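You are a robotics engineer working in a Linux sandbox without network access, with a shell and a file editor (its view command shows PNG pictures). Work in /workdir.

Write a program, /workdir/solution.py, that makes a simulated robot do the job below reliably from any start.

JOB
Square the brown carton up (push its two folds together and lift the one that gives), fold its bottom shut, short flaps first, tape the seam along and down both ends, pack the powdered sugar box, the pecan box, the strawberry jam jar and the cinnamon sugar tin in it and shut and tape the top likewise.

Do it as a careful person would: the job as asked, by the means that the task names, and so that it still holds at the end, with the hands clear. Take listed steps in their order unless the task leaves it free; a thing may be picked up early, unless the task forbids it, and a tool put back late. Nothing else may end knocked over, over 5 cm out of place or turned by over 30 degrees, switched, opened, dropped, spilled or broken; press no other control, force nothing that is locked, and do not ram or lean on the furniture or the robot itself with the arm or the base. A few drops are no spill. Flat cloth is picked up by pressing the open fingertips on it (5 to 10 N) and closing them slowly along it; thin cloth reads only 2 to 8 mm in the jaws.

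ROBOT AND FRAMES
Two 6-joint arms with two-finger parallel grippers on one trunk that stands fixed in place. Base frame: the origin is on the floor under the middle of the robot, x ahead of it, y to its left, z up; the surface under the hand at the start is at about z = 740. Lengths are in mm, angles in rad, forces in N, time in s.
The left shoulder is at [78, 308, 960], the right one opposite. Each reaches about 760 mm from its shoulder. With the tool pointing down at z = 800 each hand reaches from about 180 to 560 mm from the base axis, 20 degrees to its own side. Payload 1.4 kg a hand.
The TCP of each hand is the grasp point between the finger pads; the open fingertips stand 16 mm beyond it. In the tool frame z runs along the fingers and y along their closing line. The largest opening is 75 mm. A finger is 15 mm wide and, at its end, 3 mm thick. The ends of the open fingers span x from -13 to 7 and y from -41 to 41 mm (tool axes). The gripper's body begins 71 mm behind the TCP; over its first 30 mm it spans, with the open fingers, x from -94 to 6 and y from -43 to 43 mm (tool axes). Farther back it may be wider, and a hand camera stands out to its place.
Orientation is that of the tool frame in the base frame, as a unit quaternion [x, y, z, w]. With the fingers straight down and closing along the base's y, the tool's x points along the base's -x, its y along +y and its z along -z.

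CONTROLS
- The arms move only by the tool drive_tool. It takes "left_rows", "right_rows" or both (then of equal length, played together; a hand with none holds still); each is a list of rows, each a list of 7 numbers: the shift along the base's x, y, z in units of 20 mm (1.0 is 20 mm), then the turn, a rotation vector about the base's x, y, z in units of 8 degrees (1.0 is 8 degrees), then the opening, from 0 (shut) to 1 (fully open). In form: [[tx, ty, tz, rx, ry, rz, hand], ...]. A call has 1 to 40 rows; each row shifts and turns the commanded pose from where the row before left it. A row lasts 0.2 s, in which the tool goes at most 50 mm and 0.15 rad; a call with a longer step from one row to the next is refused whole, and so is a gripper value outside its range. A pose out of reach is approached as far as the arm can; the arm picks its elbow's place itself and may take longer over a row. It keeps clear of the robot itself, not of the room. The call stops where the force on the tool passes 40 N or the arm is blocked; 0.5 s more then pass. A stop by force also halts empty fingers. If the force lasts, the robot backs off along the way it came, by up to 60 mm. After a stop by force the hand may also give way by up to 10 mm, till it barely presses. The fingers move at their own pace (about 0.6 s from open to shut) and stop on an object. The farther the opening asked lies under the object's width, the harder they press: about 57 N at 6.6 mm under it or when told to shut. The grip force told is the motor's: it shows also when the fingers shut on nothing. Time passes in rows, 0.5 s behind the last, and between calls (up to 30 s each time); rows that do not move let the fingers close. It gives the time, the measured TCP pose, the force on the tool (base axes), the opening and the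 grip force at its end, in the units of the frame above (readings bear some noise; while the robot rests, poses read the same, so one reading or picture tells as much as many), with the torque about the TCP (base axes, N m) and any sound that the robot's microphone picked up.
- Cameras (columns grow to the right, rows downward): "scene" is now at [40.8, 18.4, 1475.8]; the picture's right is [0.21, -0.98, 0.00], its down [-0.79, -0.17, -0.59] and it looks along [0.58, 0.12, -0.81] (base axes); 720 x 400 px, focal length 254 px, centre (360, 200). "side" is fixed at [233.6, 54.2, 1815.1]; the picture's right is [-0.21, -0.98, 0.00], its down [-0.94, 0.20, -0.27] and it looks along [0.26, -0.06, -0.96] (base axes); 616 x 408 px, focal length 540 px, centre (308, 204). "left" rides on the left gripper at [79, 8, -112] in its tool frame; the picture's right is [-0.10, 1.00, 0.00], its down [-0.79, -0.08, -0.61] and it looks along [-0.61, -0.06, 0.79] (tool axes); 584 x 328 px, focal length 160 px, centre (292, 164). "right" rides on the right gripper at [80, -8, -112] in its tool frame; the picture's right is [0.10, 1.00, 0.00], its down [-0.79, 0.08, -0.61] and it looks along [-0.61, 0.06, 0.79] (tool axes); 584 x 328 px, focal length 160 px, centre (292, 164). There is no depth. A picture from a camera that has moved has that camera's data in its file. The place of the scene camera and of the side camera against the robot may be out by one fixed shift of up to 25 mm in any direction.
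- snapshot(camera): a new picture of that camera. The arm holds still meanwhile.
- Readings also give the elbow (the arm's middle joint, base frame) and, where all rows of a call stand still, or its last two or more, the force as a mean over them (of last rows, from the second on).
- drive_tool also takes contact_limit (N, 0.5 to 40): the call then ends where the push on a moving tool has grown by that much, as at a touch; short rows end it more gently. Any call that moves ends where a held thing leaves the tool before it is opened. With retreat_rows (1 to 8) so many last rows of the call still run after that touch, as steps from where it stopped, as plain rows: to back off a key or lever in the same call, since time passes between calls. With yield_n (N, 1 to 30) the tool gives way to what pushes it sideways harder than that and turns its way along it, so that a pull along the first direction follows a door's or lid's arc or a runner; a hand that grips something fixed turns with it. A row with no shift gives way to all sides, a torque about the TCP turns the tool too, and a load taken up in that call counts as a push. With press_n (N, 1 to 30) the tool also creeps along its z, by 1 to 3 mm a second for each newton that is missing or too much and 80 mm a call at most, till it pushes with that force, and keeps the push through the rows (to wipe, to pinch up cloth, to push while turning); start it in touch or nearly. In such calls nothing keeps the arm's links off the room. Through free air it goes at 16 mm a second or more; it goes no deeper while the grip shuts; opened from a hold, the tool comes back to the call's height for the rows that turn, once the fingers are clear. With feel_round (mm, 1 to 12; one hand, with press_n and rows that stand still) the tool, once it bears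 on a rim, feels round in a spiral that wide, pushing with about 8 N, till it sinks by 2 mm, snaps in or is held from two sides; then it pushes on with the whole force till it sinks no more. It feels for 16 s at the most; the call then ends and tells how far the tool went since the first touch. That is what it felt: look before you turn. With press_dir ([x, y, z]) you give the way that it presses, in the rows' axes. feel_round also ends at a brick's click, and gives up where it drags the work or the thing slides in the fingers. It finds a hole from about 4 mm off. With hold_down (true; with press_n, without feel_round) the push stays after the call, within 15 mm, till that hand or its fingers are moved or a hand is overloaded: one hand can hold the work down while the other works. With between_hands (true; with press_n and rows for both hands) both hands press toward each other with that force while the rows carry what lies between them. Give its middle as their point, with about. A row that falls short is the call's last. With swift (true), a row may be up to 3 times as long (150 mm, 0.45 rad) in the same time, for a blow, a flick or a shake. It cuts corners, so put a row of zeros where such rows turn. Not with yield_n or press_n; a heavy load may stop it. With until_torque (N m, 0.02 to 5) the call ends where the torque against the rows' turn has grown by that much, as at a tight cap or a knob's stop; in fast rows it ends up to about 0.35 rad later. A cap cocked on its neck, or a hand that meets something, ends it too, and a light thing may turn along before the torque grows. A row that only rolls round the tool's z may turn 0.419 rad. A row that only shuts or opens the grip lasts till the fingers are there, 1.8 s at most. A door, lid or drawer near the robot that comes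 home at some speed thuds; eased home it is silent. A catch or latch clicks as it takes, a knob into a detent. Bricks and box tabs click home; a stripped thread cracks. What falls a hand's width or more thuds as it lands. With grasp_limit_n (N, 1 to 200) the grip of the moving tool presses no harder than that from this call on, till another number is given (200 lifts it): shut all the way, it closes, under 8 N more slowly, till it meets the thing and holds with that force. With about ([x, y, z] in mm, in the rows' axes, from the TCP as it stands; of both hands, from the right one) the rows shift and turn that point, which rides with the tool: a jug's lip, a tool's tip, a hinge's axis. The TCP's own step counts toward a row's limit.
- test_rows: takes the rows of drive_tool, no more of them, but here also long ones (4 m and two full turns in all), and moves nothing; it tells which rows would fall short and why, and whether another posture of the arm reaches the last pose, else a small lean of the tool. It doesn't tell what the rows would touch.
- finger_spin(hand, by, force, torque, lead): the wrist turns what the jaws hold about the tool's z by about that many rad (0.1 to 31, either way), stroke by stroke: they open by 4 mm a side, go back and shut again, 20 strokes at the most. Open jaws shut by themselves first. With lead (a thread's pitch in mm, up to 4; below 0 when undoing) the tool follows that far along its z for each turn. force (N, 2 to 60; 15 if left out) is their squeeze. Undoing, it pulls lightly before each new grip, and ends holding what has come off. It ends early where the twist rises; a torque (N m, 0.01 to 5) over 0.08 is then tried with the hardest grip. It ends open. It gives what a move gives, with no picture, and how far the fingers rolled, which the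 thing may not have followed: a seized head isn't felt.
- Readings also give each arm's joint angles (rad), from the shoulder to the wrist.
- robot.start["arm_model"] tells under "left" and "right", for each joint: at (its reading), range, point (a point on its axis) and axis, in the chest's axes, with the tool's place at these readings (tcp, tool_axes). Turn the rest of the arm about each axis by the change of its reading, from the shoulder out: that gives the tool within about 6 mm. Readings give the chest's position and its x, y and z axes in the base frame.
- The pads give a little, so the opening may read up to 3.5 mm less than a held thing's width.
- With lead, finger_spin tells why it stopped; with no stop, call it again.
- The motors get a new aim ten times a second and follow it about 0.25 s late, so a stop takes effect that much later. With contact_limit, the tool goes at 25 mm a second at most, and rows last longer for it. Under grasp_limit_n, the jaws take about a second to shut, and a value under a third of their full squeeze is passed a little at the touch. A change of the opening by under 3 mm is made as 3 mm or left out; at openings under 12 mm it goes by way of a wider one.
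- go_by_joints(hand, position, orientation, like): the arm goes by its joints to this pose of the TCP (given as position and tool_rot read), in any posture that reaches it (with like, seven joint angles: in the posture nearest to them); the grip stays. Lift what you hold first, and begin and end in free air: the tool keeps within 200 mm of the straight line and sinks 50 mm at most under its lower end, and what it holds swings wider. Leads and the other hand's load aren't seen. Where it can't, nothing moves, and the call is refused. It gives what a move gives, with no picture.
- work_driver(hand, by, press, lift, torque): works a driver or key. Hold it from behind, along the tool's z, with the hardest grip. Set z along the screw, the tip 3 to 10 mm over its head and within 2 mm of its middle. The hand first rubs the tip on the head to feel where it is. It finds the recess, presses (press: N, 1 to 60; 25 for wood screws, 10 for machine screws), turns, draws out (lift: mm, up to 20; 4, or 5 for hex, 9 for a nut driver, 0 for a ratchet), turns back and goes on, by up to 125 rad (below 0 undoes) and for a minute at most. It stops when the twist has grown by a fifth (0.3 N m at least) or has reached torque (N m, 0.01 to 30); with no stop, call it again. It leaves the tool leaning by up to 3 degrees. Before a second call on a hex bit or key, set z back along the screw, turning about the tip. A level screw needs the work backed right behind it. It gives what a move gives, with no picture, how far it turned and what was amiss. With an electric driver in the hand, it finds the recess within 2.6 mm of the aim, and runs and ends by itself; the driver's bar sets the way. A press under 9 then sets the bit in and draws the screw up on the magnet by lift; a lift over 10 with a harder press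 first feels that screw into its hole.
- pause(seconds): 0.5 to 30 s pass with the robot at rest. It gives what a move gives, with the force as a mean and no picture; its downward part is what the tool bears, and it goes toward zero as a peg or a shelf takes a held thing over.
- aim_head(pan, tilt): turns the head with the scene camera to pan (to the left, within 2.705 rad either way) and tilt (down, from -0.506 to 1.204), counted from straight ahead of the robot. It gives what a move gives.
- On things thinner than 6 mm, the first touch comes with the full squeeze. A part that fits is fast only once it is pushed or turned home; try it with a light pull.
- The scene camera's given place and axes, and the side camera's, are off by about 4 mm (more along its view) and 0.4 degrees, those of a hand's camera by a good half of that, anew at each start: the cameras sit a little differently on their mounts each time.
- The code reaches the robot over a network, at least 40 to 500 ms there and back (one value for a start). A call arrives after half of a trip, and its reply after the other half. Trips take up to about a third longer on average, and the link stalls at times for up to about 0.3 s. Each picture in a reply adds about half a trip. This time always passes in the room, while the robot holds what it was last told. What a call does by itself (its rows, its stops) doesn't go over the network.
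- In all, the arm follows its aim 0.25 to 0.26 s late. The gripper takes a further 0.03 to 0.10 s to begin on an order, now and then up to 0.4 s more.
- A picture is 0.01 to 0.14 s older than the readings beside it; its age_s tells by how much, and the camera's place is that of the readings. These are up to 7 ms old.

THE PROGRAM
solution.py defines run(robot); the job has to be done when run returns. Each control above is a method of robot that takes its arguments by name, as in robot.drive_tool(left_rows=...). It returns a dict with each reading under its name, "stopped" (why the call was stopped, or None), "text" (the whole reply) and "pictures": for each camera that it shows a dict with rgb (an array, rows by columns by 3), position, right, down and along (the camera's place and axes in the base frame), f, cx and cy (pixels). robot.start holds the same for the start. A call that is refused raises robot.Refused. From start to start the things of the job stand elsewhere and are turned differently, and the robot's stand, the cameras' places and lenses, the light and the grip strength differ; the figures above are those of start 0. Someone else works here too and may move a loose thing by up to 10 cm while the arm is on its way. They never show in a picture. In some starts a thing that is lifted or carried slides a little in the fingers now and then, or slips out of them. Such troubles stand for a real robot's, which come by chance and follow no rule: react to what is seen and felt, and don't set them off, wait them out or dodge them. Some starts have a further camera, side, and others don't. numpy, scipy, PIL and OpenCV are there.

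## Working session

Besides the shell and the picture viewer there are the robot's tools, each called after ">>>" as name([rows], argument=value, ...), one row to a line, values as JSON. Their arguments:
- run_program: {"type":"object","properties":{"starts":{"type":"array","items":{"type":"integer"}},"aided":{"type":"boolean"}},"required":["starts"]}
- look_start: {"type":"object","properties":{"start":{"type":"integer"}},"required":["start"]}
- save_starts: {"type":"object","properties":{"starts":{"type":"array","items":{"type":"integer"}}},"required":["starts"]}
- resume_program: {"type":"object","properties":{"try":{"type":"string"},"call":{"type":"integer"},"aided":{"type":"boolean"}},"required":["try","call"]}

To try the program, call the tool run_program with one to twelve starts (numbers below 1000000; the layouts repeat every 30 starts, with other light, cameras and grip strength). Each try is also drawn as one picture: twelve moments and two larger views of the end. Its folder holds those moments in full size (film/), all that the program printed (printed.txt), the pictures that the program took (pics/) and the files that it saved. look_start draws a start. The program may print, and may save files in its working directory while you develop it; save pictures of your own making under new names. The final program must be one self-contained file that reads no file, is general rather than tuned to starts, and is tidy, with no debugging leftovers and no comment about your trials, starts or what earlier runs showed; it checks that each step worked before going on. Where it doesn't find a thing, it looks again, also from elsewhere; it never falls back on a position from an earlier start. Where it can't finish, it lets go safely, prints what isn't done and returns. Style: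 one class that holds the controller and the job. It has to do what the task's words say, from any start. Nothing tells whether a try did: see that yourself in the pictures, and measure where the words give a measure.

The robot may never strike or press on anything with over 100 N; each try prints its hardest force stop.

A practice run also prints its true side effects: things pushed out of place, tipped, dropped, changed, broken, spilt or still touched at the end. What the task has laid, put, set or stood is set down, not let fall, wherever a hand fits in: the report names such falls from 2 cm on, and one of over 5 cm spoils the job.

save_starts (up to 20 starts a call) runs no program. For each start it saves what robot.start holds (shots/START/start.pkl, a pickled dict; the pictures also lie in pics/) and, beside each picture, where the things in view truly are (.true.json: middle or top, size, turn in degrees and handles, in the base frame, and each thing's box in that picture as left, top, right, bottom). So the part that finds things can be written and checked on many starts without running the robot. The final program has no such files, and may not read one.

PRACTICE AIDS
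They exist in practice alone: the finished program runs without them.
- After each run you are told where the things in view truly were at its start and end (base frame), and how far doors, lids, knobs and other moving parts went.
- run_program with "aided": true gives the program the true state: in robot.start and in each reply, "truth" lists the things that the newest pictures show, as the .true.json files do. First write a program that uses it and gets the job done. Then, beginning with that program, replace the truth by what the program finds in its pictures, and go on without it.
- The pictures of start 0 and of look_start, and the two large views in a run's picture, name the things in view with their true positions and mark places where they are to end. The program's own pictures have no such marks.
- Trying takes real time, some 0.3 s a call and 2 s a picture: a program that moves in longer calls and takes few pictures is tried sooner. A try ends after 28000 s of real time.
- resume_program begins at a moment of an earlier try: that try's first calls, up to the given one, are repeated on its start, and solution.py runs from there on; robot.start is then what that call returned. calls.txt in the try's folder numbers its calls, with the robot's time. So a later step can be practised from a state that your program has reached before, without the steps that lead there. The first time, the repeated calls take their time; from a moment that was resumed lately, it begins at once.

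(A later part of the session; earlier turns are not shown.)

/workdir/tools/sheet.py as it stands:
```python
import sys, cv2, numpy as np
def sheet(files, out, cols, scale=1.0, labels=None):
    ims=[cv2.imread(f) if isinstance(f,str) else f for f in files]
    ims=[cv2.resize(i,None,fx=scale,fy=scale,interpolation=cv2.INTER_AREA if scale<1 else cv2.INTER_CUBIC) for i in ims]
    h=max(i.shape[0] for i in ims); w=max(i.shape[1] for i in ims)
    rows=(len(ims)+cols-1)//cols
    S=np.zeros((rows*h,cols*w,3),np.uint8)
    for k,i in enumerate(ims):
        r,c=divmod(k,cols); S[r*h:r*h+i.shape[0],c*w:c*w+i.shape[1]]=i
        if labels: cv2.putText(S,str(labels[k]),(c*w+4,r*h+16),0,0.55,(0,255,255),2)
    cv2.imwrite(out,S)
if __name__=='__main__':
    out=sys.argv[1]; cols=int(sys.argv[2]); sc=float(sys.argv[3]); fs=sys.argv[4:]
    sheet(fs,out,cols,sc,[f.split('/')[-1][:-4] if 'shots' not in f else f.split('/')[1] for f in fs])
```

View /workdir/runs/003_start0/film.png

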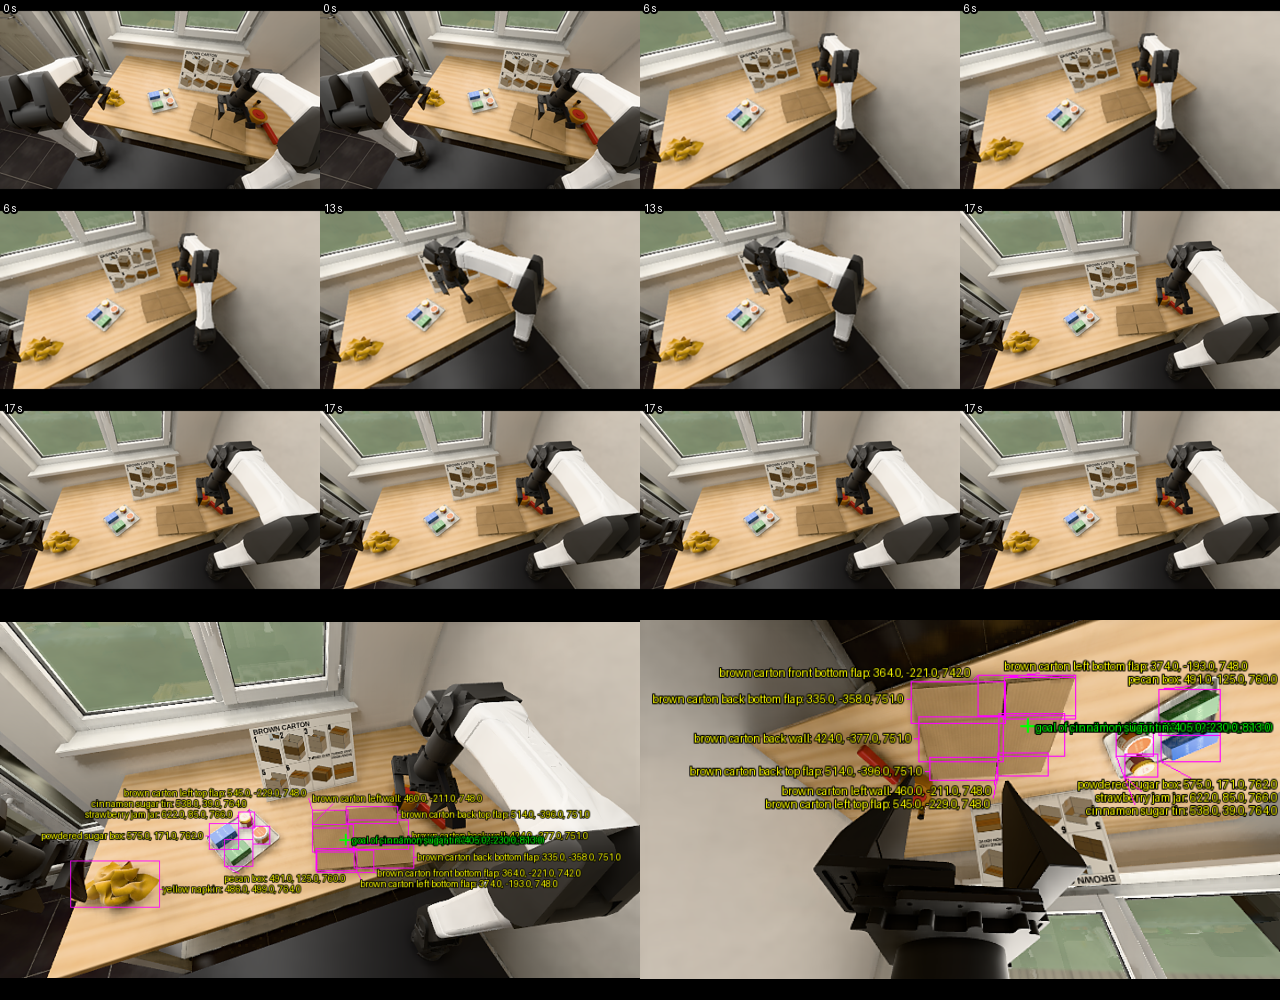

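```bash
cd /workdir; cat > dev/lib0.py <<'E'
import numpy as np, time, json, os, pickle
from scipy.spatial.transform import Rotation as Rot
np.set_printoptions(precision=1, suppress=True, linewidth=160)
def unit(v):
    v=np.asarray(v,float); return v/np.linalg.norm(v)
def frame(z,x):
    z=unit(z); x=np.asarray(x,float); x=unit(x-z*(x@z)); return np.c_[x,np.cross(z,x),z]
def Rz(d):
    c,s=np.cos(np.radians(d)),np.sin(np.radians(d)); return np.array([[c,-s,0],[s,c,0],[0,0,1]])
def Ry(d):
    c,s=np.cos(np.radians(d)),np.sin(np.radians(d)); return np.array([[c,0,s],[0,1,0],[-s,0,c]])
def Rx(d):
    c,s=np.cos(np.radians(d)),np.sin(np.radians(d)); return np.array([[1,0,0],[0,c,-s],[0,s,c]])
DOWN=frame([0,0,-1],[-1,0,0])
LO=np.array([-148,-88,2,-88,-88,-118.]); HI=np.array([148,118,175,88,88,118.])
T0=np.array([[0,0,1],[0,1,0],[-1,0,0.]])
def base(h): return np.array([60,300 if h=='left' else -300,960.])
def ik(h,p,R):
    """yaw, shoulder, elbow, wrist pitch, wrist yaw, roll in degrees; margin to limits"""
    W=np.asarray(p,float)-166.3*R[:,2]-44*R[:,0]-base(h)
    q1=np.degrees(np.arctan2(W[1],W[0])); M=Rz(-q1)@R@T0.T
    z=M[:,0]; q5=np.degrees(np.arcsin(np.clip(z[1],-1,1))); ph=np.degrees(np.arctan2(-z[2],z[0]))
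    N=Rz(-q5)@Ry(-ph)@M; q6=np.degrees(np.arctan2(N[2,1],N[1,1]))
    r=np.hypot(W[0],W[1])-20-74*np.cos(np.radians(ph)); hh=W[2]+74*np.sin(np.radians(ph))
    d=np.hypot(r,hh); a,b=264,252.3
    c=(d*d-a*a-b*b)/(2*a*b)
    if c>1: return np.array([q1,0,0,0,q5,q6]),-20-(d-a-b)
    e=np.arccos(max(c,-1)); q2=np.degrees(np.arctan2(r,hh)-np.arctan2(b*np.sin(e),a+b*np.cos(e)))
    q3=np.degrees(e)+13.76; q4=ph-(q2+q3-90)
    q=np.array([q1,q2,q3,q4,q5,q6])
    return q,min((q-LO).min(),(HI-q).min(),np.degrees(e)-10)
def fk(h,q,full=False):
    R=Rz(q[0]); P=[base(h)+R@[20,0,0]]
    R=R@Ry(q[1]); P.append(P[-1]+R@[0,0,264]); R=R@Ry(q[2]-90); P.append(P[-1]+R@[245,0,60])
    R=R@Ry(q[3]); P.append(P[-1]+R@[74,0,0]); R=R@Rz(q[4])@Rx(q[5])@T0
    p=P[-1]+R@[44,0,166.3]
    return (p,R,P) if full else (p,R)
def rv(R): return Rot.from_matrix(R).as_rotvec()
def rm(w): return Rot.from_rotvec(w).as_matrix()
class B:
    def __init__(s,robot):
        s.r=robot; s.last=robot.start
        s.cmd={h:s.pose(h) for h in ('left','right')}
        s.grip={h:min(1,s.last[h+'_grip_width']/75) for h in ('left','right')}
    def pose(s,h):
        return np.array(s.last[h+'_position'],float), Rot.from_quat(s.last[h+'_tool_rot']).as_matrix()
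    def show(s,tag,hs=('left','right')):
        for h in hs:
            p,R=s.pose(h); e=Rot.from_matrix(R@s.cmd[h][1].T).as_rotvec(degrees=True)
            print(tag,h[0],'t',s.last['t'],'p',p,'err',p-s.cmd[h][0],'rerr',e,'F',s.last[h+'_ft_force'],'w',s.last[h+'_grip_width'],s.last[h+'_grip_force'],s.last['stopped'] or '')
        for l in s.last['text'].split('\n'):
            if not l.startswith(('t:','left_','right_','chest','head','left joints','right joints')): print('   >>',l[:300])
    def play(s,tag,paths,G,hold=0,**kw):
        rows={}
        for h,path in paths.items():
            p0,R0=s.cmd[h]; rr=[]
            for p,R in path:
                q,m=ik(h,p,R)
                if m<0: print('   !! unreachable',tag,h,p,q,m)
                rr.append([*map(float,(p-p0)/20),*map(float,np.degrees(rv(R@R0.T))/8),float(G[h])]); p0,R0=p,R
            rows[h+'_rows']=rr+[[0,0,0,0,0,0,float(G[h])]]*hold; s.cmd[h]=(p0,R0); s.grip[h]=G[h]
        N=len(next(iter(rows.values())))
        for k in range(0,N,40):
            s.last=s.r.drive_tool(**{a:b[k:k+40] for a,b in rows.items()},**kw)
            if s.last['stopped']: break
        s.show(tag,list(paths)); return s.last
    def go(s,tag='',step=30,ang=0.12,n=None,hold=0,joint=False,**kw):
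        T={h:kw.pop(h) for h in ('left','right') if h in kw}
        G={h:kw.pop('g'+h[0],s.grip[h]) for h in ('left','right')}
        for h in G:
            if G[h]!=s.grip[h] and h not in T: T[h]=s.cmd[h]
        T={h:(np.array(p,float),s.cmd[h][1] if R is None else R) for h,(p,R) in T.items()}
        def path(h,n):
            (p0,R0),(p,R)=s.cmd[h],T[h]; us=np.arange(1,n+1)/n
            if joint:
                a,b=ik(h,p0,R0)[0],ik(h,p,R)[0]; return [fk(h,a+(b-a)*u) for u in us]
            w=rv(R@R0.T); return [(p0+(p-p0)*u,rm(w*u)@R0) for u in us]
        if n is None:
            n=1
            for h in T:
                P=[s.cmd[h]]+path(h,10)
                for a,b in zip(P,P[1:]): n=max(n,int(np.ceil(10*max(np.linalg.norm(a[0]-b[0])/step,np.linalg.norm(rv(b[1]@a[1].T))/ang))))
        return s.play(tag,{h:path(h,n) for h in T},G,hold,**kw)
    def snap(s,c):
        s.last=s.r.snapshot(camera=c); return s.last
CAMP={'left':np.array([79,8,-112.]),'right':np.array([80,-8,-112.])}
CAMA={'left':unit([-0.61,-0.06,0.79]),'right':unit([-0.61,0.06,0.79])}
E
cat > /tmp/t.py <<'E'
exec(open('dev/lib0.py').read())
for i in (0,1):
  st=pickle.load(open(f'shots/{i}/start.pkl','rb'))
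  for h in ('left','right'):
    p=np.array(st[h+'_position']);R=Rot.from_quat(st[h+'_tool_rot']).as_matrix()
    q,m=ik(h,p,R); print(q,np.degrees(st[h+'_joint angles']),fk(h,q)[0]-p)
print('reach of right hand, tool down, camera toward shoulder: rows z, cols radius')
for tilt in (0,20,45,90):
  print('tilt',tilt)
  for z in range(1150,740,-50):
    ok=[r for r in range(60,800,10) if ik('right',[60+r,-300,z],Ry(-tilt)@DOWN)[1]>2]
    print(z,(ok[0],ok[-1]) if ok else None,end='; ')
  print()
E
python3 /tmp/t.py
```

```text
[ 23.4   7.8 103.6  70.3   0.4  22.6] [-23.4   7.8   0.  103.6  70.3  90.4 -22.6] [-0.1 -0.   0. ]
[ 5.3 15.3 93.7 70.2  1.2  4.8] [ 5.2 15.3  0.  93.7 70.1 88.8  4.8] [-0.1 -0.   0. ]
[-17.4  15.1  93.8  70.2  -0.3 -17.1] [17.4 15.1  0.  93.8 70.1 89.7 17.1] [-0.1  0.   0. ]
[43.2 14.  86.7 78.3  0.9 42. ] [43.1 14.1  0.  86.7 78.3 89.  41.9] [-0. -0.  0.]
reach of right hand, tool down, camera toward shoulder: rows z, cols radius
tilt 0
1150 None; 1100 None; 1050 None; 1000 (110, 330); 950 (60, 410); 900 (60, 440); 850 (60, 470); 800 (60, 480); 750 (70, 480); 
tilt 20
1150 None; 1100 (220, 340); 1050 (120, 440); 1000 (70, 490); 950 (60, 510); 900 (60, 540); 850 (60, 550); 800 (110, 560); 750 (150, 570); 
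tilt 45
1150 (120, 490); 1100 (90, 540); 1050 (90, 580); 1000 (90, 610); 950 (90, 630); 900 (120, 650); 850 (190, 660); 800 (250, 670); 750 (260, 670); 
tilt 90
1150 (170, 710); 1100 (190, 730); 1050 (230, 750); 1000 (310, 760); 950 (350, 770); 900 (480, 770); 850 (540, 760); 800 (580, 760); 750 (600, 740); 
```

```bash
cd /workdir; cat > dev/e1.py <<'E'
def campose(h,cam,target,up):
    # tool pose so that the camera stands at cam and sees target 20 deg above its axis
    best=None
    d=unit(np.array(target,float)-cam)
    a=unit([-0.3,0,0.954])
    for roll in range(0,360,10):
        F=frame(d,[0.01,0.02,1])@Rz(roll); R=F@frame(a,[1,0,0]).T
        p=cam-R@CAMP[h]; q,m=ik(h,p,R)
        sc=m-abs(roll-up)*0.0+min(0,p[2]-835)*3
        if best is None or sc>best[0]: best=(sc,p,R,q)
    print('campose',best[0],best[1],best[3])
    return best[1],best[2]
def run(robot):
    b=B(robot)
    b.go('a',right=([380,-450,960],Rz(-20)@Ry(-20)@DOWN),joint=True)
    for cam,t in (([540,-550,950],[570,-560,770]),([590,-540,930],[620,-540,770]),([480,-440,930],[600,-540,770]),([560,-660,930],[600,-540,770]),([400,-600,930],[480,-590,770])):
        b.go('b',right=campose('right',np.array(cam,float),t,0),joint=True,hold=2); b.snap('right')
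    b.go('f',right=([520,-200,930],Ry(-60)@DOWN),joint=True,hold=2)
    b.snap('right')
    b.go('f',right=([400,-120,930],Rz(75)@Ry(-60)@DOWN),left=([400,100,930],Rz(-75)@Ry(-60)@DOWN),joint=True,hold=2)
    b.snap('right'); b.snap('side'); b.snap('scene')
    b.go('f',right=([400,-120,930],Rz(75)@Ry(-60)@DOWN@Rz(90)),gl=0,joint=True,hold=2)
    b.snap('right'); b.snap('side'); b.snap('left')
E
cat dev/lib0.py dev/e1.py > solution.py
```

```text
(no output)
```

>>> run_program(starts=[0])

```text
start 0: the program ran to its end; ended at 37 s after 21 calls; force stops 0; side effects: none; picture: runs/004_start0/film.png
truly, at the start (base frame, mm): brown carton middle [454.0, -240.0, 742.0], turned -102.0 degrees; powdered sugar box middle [575.0, 171.0, 762.0], turned -152.0 degrees; brown carton inside top [405.0, -230.0, 813.0], turned -102.0 degrees; pecan box middle [491.0, 125.0, 760.0], turned -152.0 degrees; strawberry jam jar middle [622.0, 85.0, 766.0], turned -152.0 degrees; cinnamon sugar tin middle [538.0, 39.0, 764.0], turned -152.0 degrees; brown carton front bottom flap middle [364.0, -221.0, 742.0], turned to 0.0 degrees (shut 90.0, open 0.0); brown carton left bottom flap middle [374.0, -193.0, 748.0], turned to 0.0 degrees (shut 90.0, open 0.0); brown carton back bottom flap middle [335.0, -358.0, 751.0], turned to 0.0 degrees (shut 90.0, open 0.0); brown carton left wall middle [460.0, -211.0, 748.0], turned to 2.0 degrees (shut 90.0, open 0.0); brown carton back wall middle [424.0, -377.0, 751.0], turned to 178.0 degrees (shut 90.0, open 0.0); brown carton left top flap middle [545.0, -229.0, 748.0], turned to 0.0 degrees (shut 90.0, open 0.0); brown carton front top flap middle [543.0, -260.0, 742.0], turned to 0.0 degrees (shut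 90.0, open 0.0); yellow napkin middle [486.0, 499.0, 764.0], its own corners [[453.0, 529.0, 741.0], [474.0, 381.0, 745.0], [515.0, 525.0, 799.0], [494.0, 623.0, 729.0]], 22% lying open; brown carton back top flap middle [514.0, -396.0, 751.0], turned to 0.0 degrees (shut 90.0, open 0.0); red tape gun middle [509.0, -581.0, 769.0], turned 13.0 degrees
truly, at the end (base frame, mm): brown carton middle [454.0, -240.0, 742.0], turned -102.0 degrees; powdered sugar box middle [575.0, 171.0, 762.0], turned -152.0 degrees; brown carton inside top [405.0, -230.0, 813.0], turned -102.0 degrees; pecan box middle [491.0, 125.0, 760.0], turned -152.0 degrees; strawberry jam jar middle [622.0, 85.0, 766.0], turned -152.0 degrees; cinnamon sugar tin middle [538.0, 39.0, 764.0], turned -152.0 degrees; brown carton left bottom flap middle [374.0, -193.0, 748.0], turned to 0.0 degrees (shut 90.0, open 0.0); brown carton left wall middle [460.0, -211.0, 748.0], turned to 2.0 degrees (shut 90.0, open 0.0); brown carton front bottom flap middle [364.0, -221.0, 742.0], turned to 0.0 degrees (shut 90.0, open 0.0); toppings tray middle [556.0, 106.0, 746.0], turned -152.0 degrees; brown carton left top flap middle [545.0, -229.0, 748.0], turned to 0.0 degrees (shut 90.0, open 0.0); brown carton front top flap middle [543.0, -260.0, 742.0], turned to 0.0 degrees (shut 90.0, open 0.0); brown carton back bottom flap middle [335.0, -358.0, 751.0], turned to 0.0 degrees (shut 90.0, open 0.0); brown carton back wall middle [424.0, -377.0, 751.0], turned to 178.0 degrees (shut 90.0, open 0.0); brown carton back top flap middle [514.0, -396.0, 751.0], turned to 0.0 degrees (shut 90.0, open 0.0); carton leaflet middle [807.0, -213.0, 873.0], turned -90.0 degrees
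truly, parts that move: brown carton front bottom flap turns from 90 (shut) to 0 (open) degrees: 0 at the start, 0 to 0 on the way, 0 at the end; brown carton left bottom flap turns from 90 (shut) to 0 (open) degrees: 0 at the start, 0 to 0 on the way, 0 at the end; brown carton back bottom flap turns from 90 (shut) to 0 (open) degrees: 0 at the start, 0 to 0 on the way, 0 at the end; brown carton left wall turns from 90 (shut) to 0 (open) degrees: 2 at the start, 2 to 2 on the way, 2 at the end; brown carton back wall turns from 90 (shut) to 0 (open) degrees: 178 at the start, 178 to 178 on the way, 178 at the end; brown carton left top flap turns from 90 (shut) to 0 (open) degrees: 0 at the start, 0 to 0 on the way, 0 at the end; brown carton front top flap turns from 90 (shut) to 0 (open) degrees: 0 at the start, 0 to 0 on the way, 0 at the end; brown carton back top flap turns from 90 (shut) to 0 (open) degrees: 0 at the start, 0 to 0 on the way, 0 at the end
a r t 2.1 p [ 377.6 -451.1  955.5] err [-2.3 -1.1 -4.5] rerr [ 0.4  2.1 -0.9] F [7.4, -2.8, 3.5] w 75.1 0.1 
campose -22.524403922900333 [ 562.2 -513.8  818.8] [-13.1  60.7  55.9  52.8 -18.4 -92. ]
b r t 6.1 p [ 562.6 -514.1  823.4] err [ 0.5 -0.3  4.5] rerr [ 1.2 -1.7 -0.9] F [-11.7, 2.2, 0.4] w 75.1 0.1 
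campose -91.05182558506465 [ 609.3 -496.8  800.5] [-11.2  72.6  36.2  58.6 -15.3 -97.2]
b r t 7.8 p [ 610.4 -502.8  812. ] err [ 1.2 -6.  11.5] rerr [-1.1 -1.6 -1.4] F [-13.3, 2.8, 0.0] w 75.1 0.0 
campose 57.986333318393605 [ 552.2 -534.7  860.4] [-31.8  42.2  81.7  22.3   8.5  53.7]
b r t 14.2 p [ 549.  -532.9  842.3] err [ -3.1   1.7 -18.2] rerr [-0.   3.1  0.5] F [9.4, -5.0, -1.5] w 75.1 0.0 
campose -9.305768115806927 [ 567.2 -549.5  847.9] [ -29.9   71.6   22.6   81.5   24.1 -127.3]
   !! unreachable b right [ 564.3 -553.6  846.9] [ -29.9   70.5   24.9   79.2   23.6 -120.6] -2.6018883064366918
   !! unreachable b right [ 567.1 -549.4  847.9] [ -29.9   71.5   22.7   81.4   24.1 -127.3] -9.305768115806927
b r t 20.4 p [ 564.4 -563.4  857.6] err [ -2.7 -14.    9.7] rerr [ -0.8   1.1 -10.1] F [-11.1, 5.4, -1.1] w 75.1 0.1 
   >> right hand out of reach, approached as far as the arm can: row 27 (row 27: joint 6 at its end (1 is at the shoulder); short by 4.0 mm and 0.105 rad)
campose 22.131527731813947 [ 483.  -559.8  827.5] [-26.6  46.5  75.3  43.3  -1.2 -64. ]
   !! unreachable b right [ 562.3 -554.4  844.8] [ -29.5   69.    28.1   77.5   21.6 -121. ] -2.976710389855114
b r t 23.6 p [ 477.2 -561.8  811.2] err [ -5.7  -2.  -16.3] rerr [ 2.2  1.4 -7.7] F [10.3, -5.7, -0.8] w 75.1 0.0 
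f r t 27.6 p [ 516.6 -203.3  917.3] err [ -3.4  -3.3 -12.7] rerr [ 6.3  4.  -3.8] F [7.9, 1.5, 0.1] w 75.1 0.1 
f l t 31.8 p [401.3 103.2 922.8] err [ 1.4  3.2 -7.2] rerr [1.  2.4 1.3] F [7.3, 0.1, 0.0] w 75.1 0.1 
f r t 31.8 p [ 405.8 -123.1  925.6] err [ 5.9 -3.1 -4.4] rerr [-0.1  6.8 -6. ] F [6.4, 2.6, 0.0] w 75.1 0.0 
f r t 36.0 p [ 395.4 -124.2  927.2] err [-4.6 -4.2 -2.8] rerr [ 0.2  6.7 -2.8] F [-5.2, 1.3, 0.5] w 75.1 0.0 
f l t 36.0 p [401.4 102.7 923.1] err [ 1.5  2.7 -7. ] rerr [0.8 2.1 1.1] F [6.6, -0.6, -0.2] w 0.0 43.8
```

```bash
cd /workdir; ls runs/004_start0/pics/*.png | xargs -n1 basename | tr '\n' ' '; python3 tools/sheet.py view/a.png 2 1.65 $(ls runs/004_start0/pics/0*_right.png | sed -n 2,7p)
```

```text
000_left.png 000_right.png 000_scene.png 000_side.png 004_right.png 006_right.png 009_right.png 012_right.png 014_right.png 017_right.png 019_right.png 020_side.png 021_scene.png 023_right.png 024_side.png 025_left.png 
```

View /workdir/view/a.png

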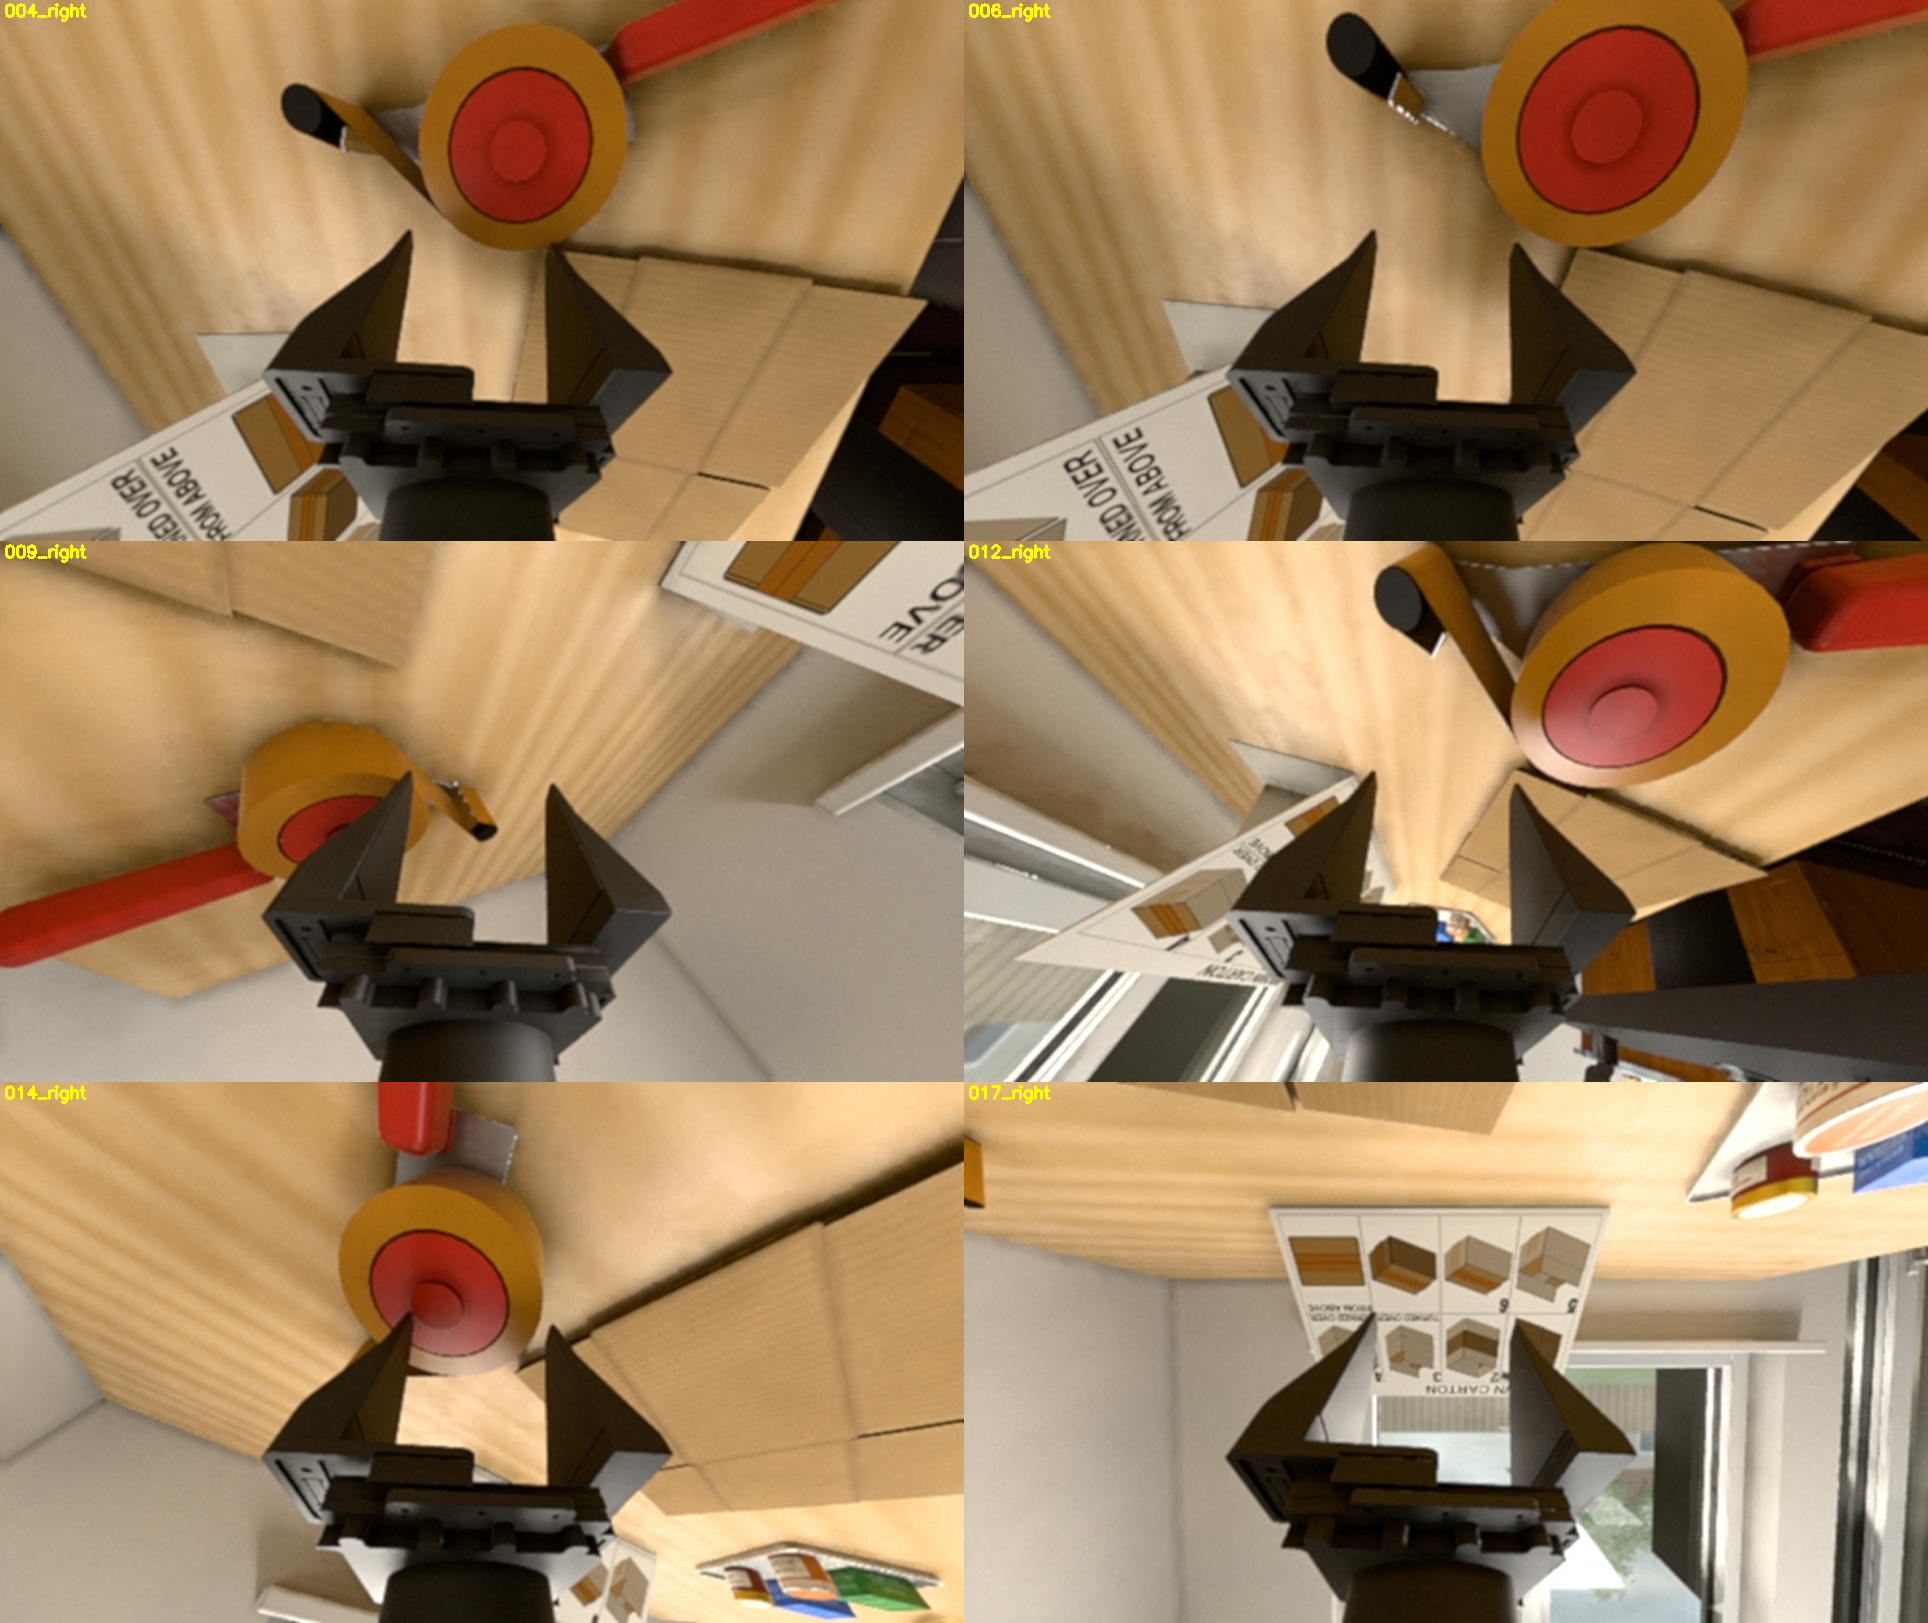

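```bash
cd /workdir; cat > tools/crop.py <<'E'
import sys,cv2
sys.path.insert(0,'tools')
from sheet import sheet
# out cols scale file:x0,y0,x1,y1 ...
out=sys.argv[1];cols=int(sys.argv[2]);sc=float(sys.argv[3]);ims=[];lab=[]
for a in sys.argv[4:]:
    f,_,b=a.partition(':'); im=cv2.imread(f)
    if b:
        x0,y0,x1,y1=map(int,b.split(',')); im=im[y0:y1,x0:x1]
    ims.append(im); lab.append(f.split('/')[-1][:-4])
sheet(ims,out,cols,sc,lab)
E
P=runs/004_start0/pics; python3 tools/crop.py view/a.png 2 5 $P/004_right.png:150,30,290,140 $P/006_right.png:200,0,340,110 $P/009_right.png:200,90,340,200 $P/012_right.png:230,0,370,120;  python3 tools/crop.py view/b.png 2 1.6 $P/019_right.png $P/020_side.png $P/023_right.png $P/024_side.png $P/025_left.png $P/021_scene.png:60,0,660,400
```

```text
(no output)
```

View /workdir/view/a.png

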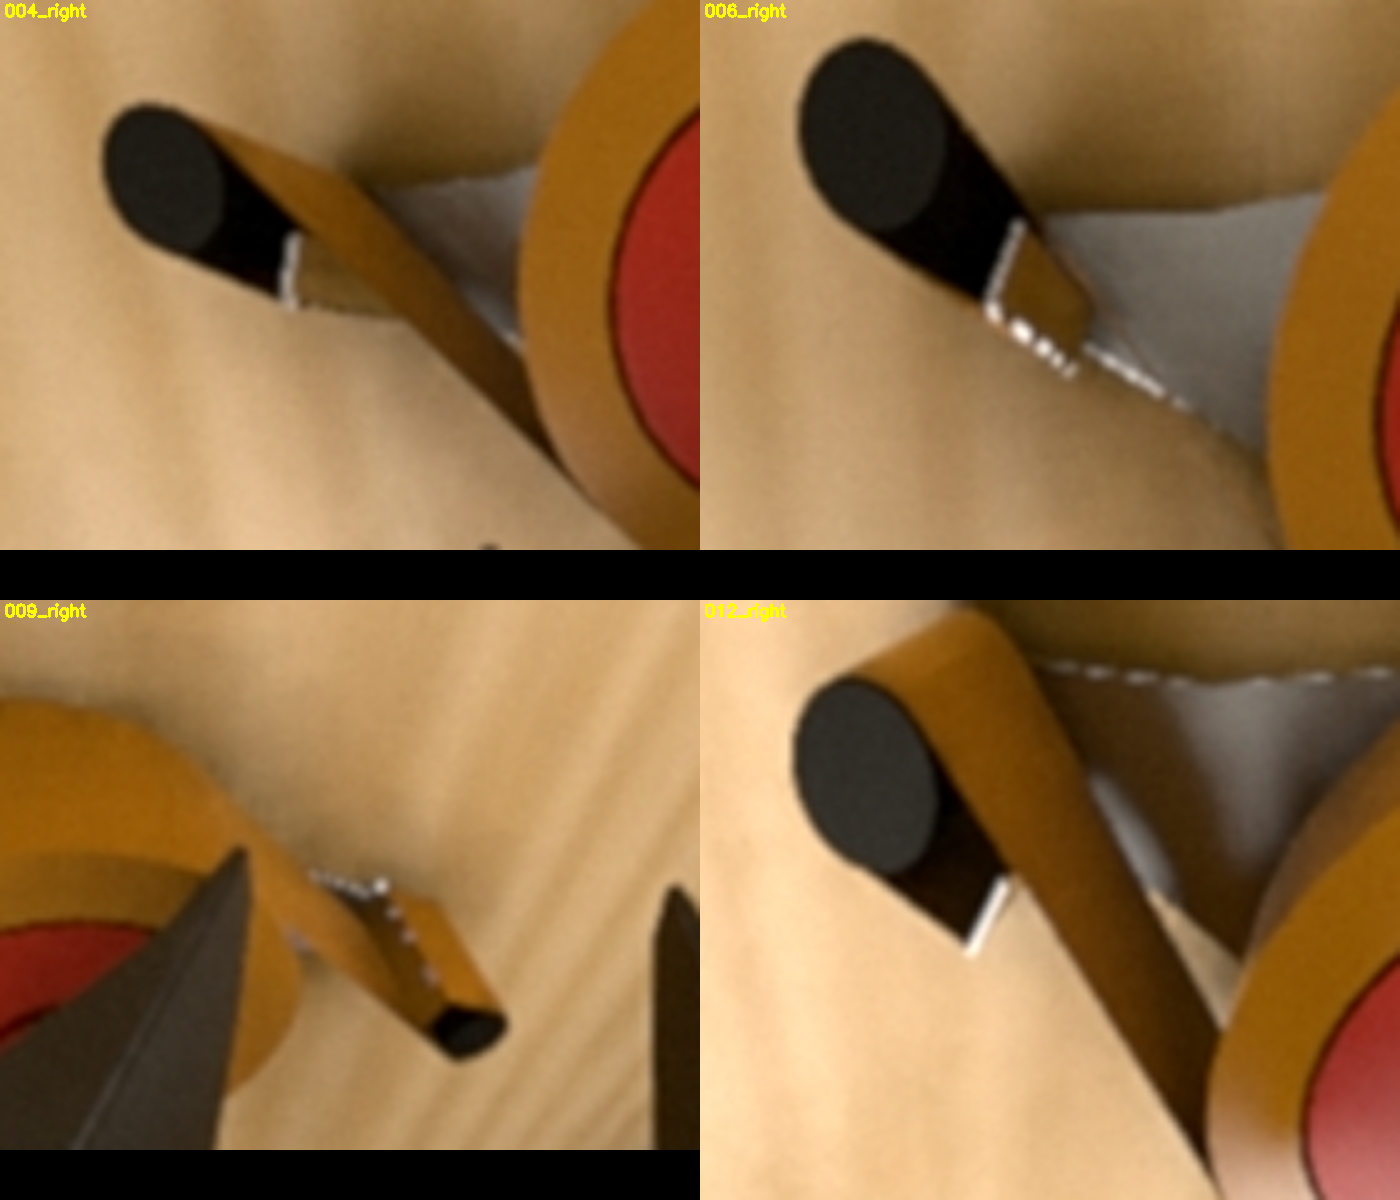

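View /workdir/view/b.png

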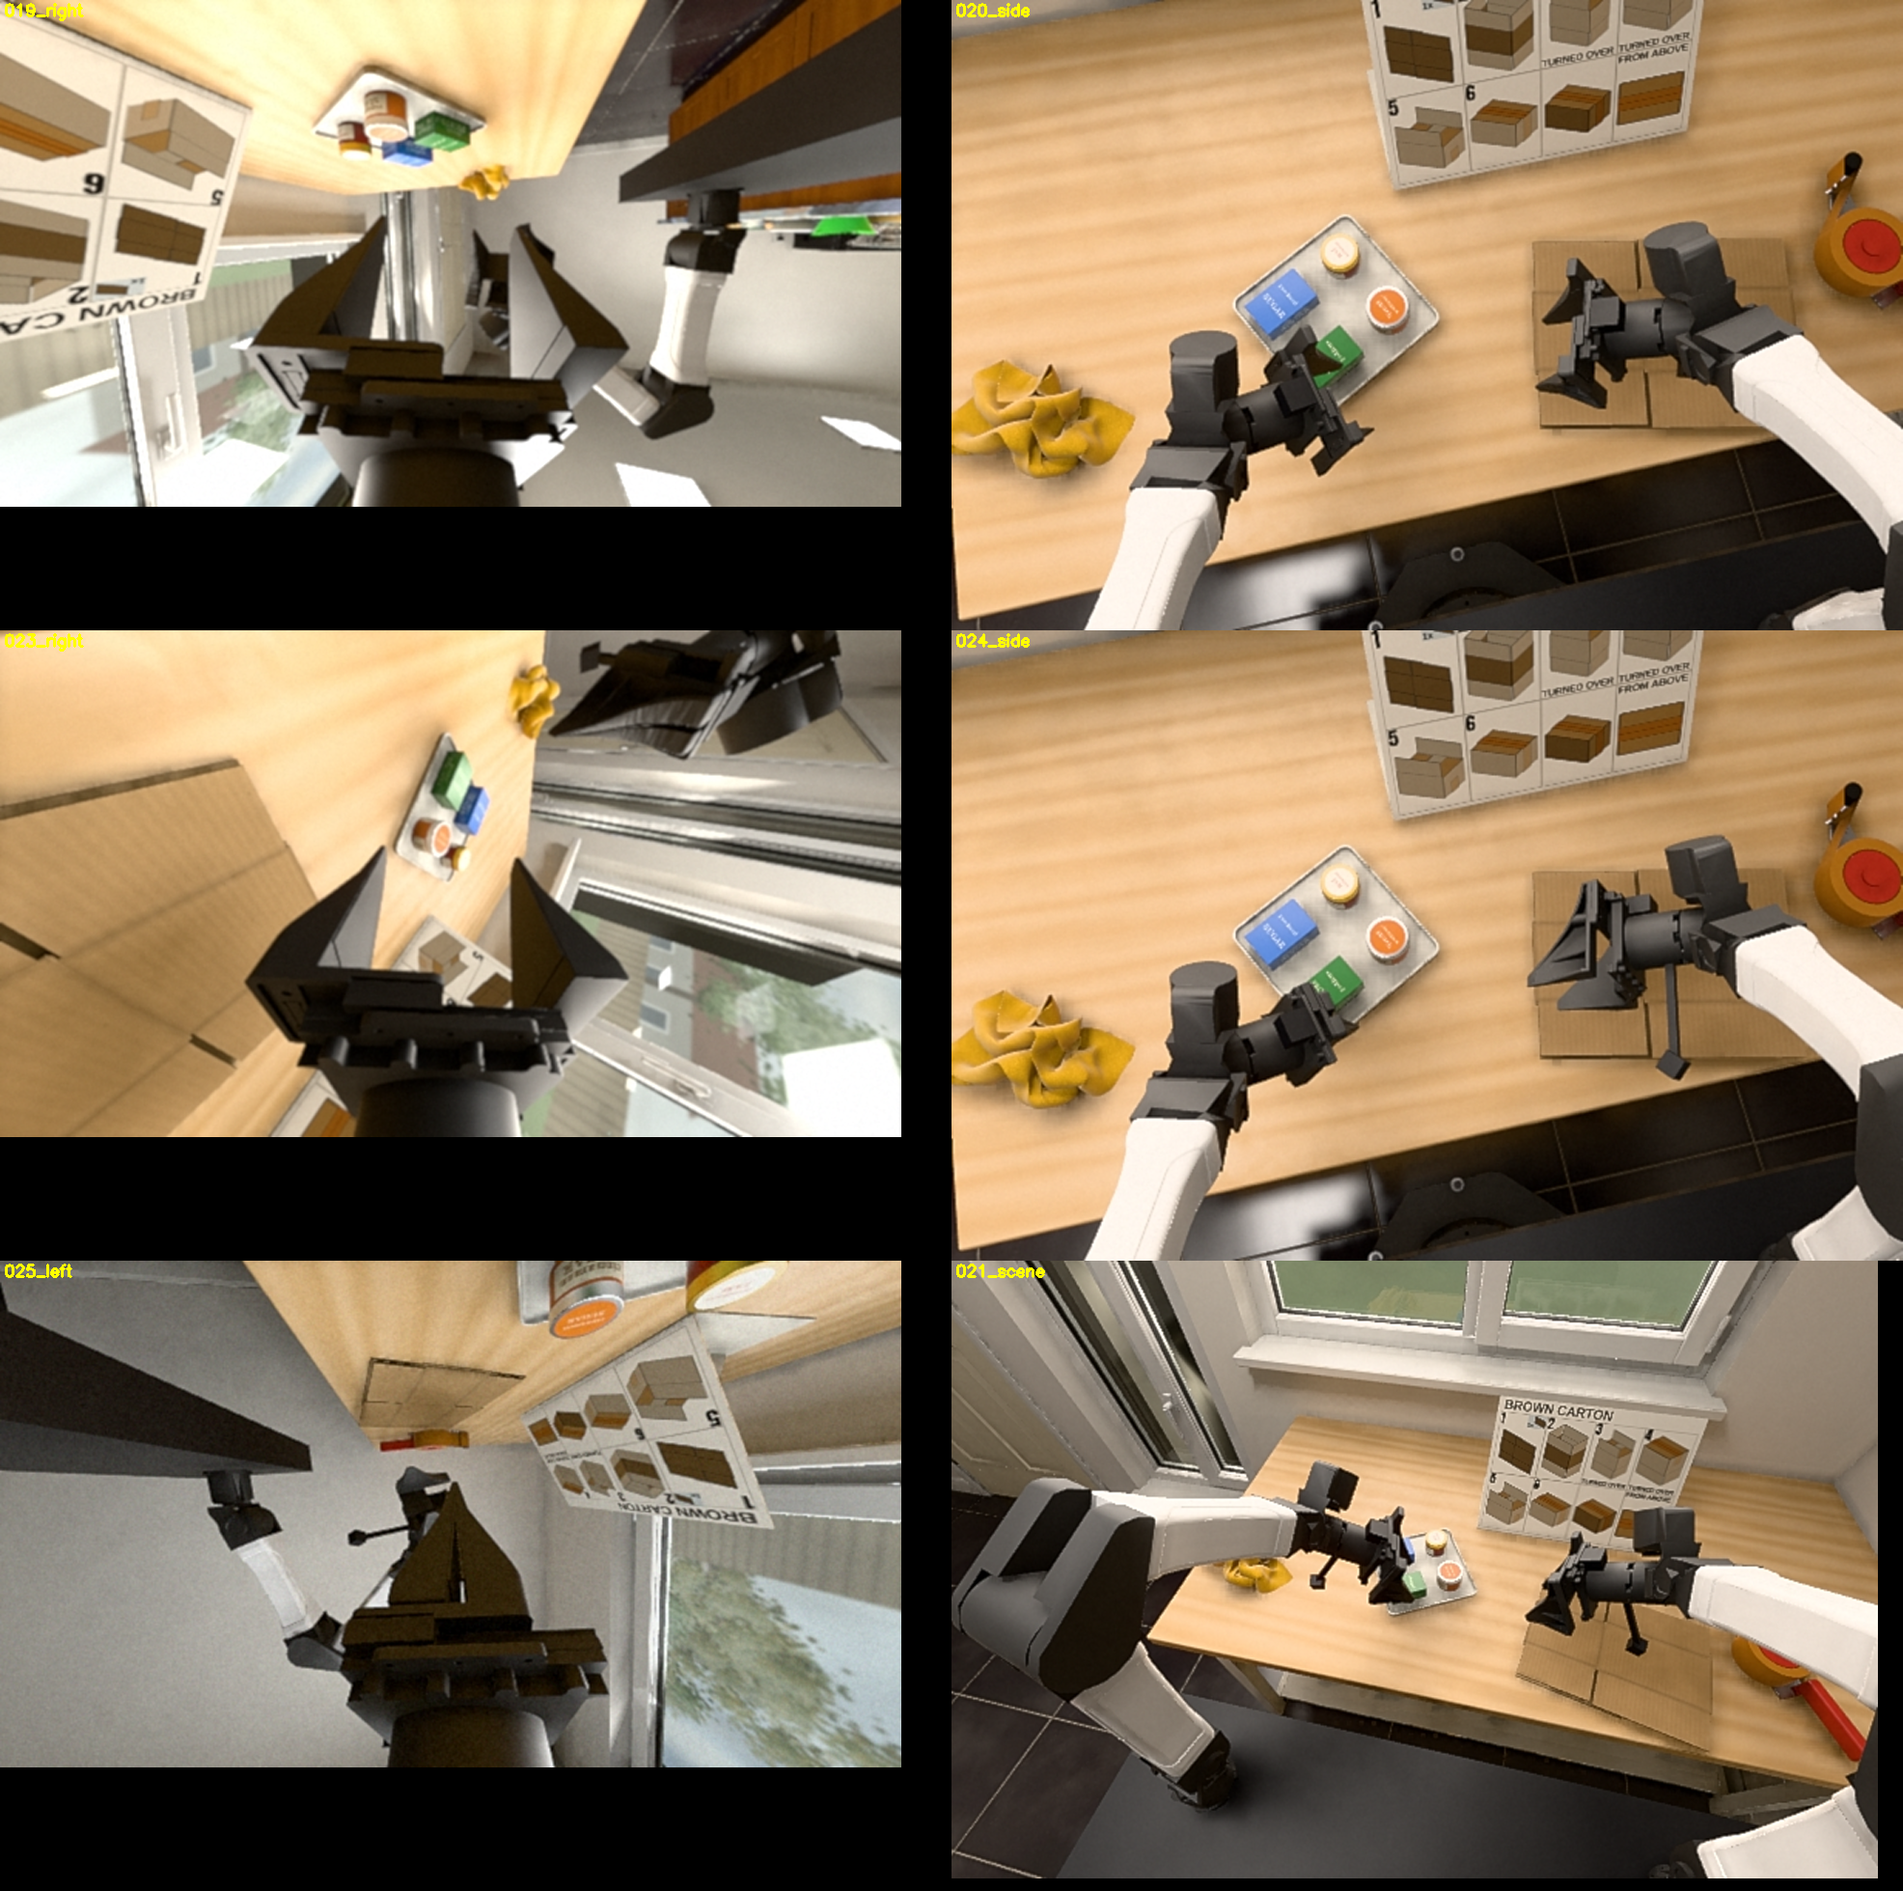

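```bash
cd /workdir; cat > dev/e2.py <<'E'
def run(robot):
    b=B(robot); rng=np.random.default_rng(1); log=[]
    b.show=lambda *a:None
    for k in range(36):
        T={}
        for h,sg in (('left',1),('right',-1)):
            while True:
                p=np.array([rng.uniform(300,520),sg*rng.uniform(170,480),rng.uniform(900,1100)])
                R=Rz(rng.uniform(-40,40))@Ry(-rng.uniform(0,80))@DOWN@Rz(rng.uniform(-90,90))
                if k%3:
                    p,R=fk(h,ik(h,*b.cmd[h])[0]+rng.normal(size=6)*(4 if k%3==1 else 1.5))
                if ik(h,p,R)[1]>3 and p[2]>890 and abs(p[1])>160: break
            T[h]=(p,R)
        q0={h:ik(h,*b.cmd[h])[0] for h in T}
        b.go('',joint=True,**T)
        r1=b.last; r2=robot.pause(seconds=0.5); r3=robot.pause(seconds=1.0); b.last=r3
        for h in T: log.append(dict(h=h,q0=q0[h],qc=ik(h,*b.cmd[h])[0],q=[ik(h,np.array(r[h+'_position']),Rot.from_quat(r[h+'_tool_rot']).as_matrix())[0] for r in (r1,r2,r3)],j=r3[h+'_joint angles'],F=r3[h+'_ft_force'],T=r3[h+'_torque'],stop=r1['stopped']))
    pickle.dump(log,open('log.pkl','wb'))
    print(robot.test_rows(right_rows=[[0,0,1,0,0,0,1]]))
    print([a for a in dir(robot) if not a.startswith('_')])
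E
cat dev/lib0.py dev/e2.py > solution.py
```

```text
(no output)
```

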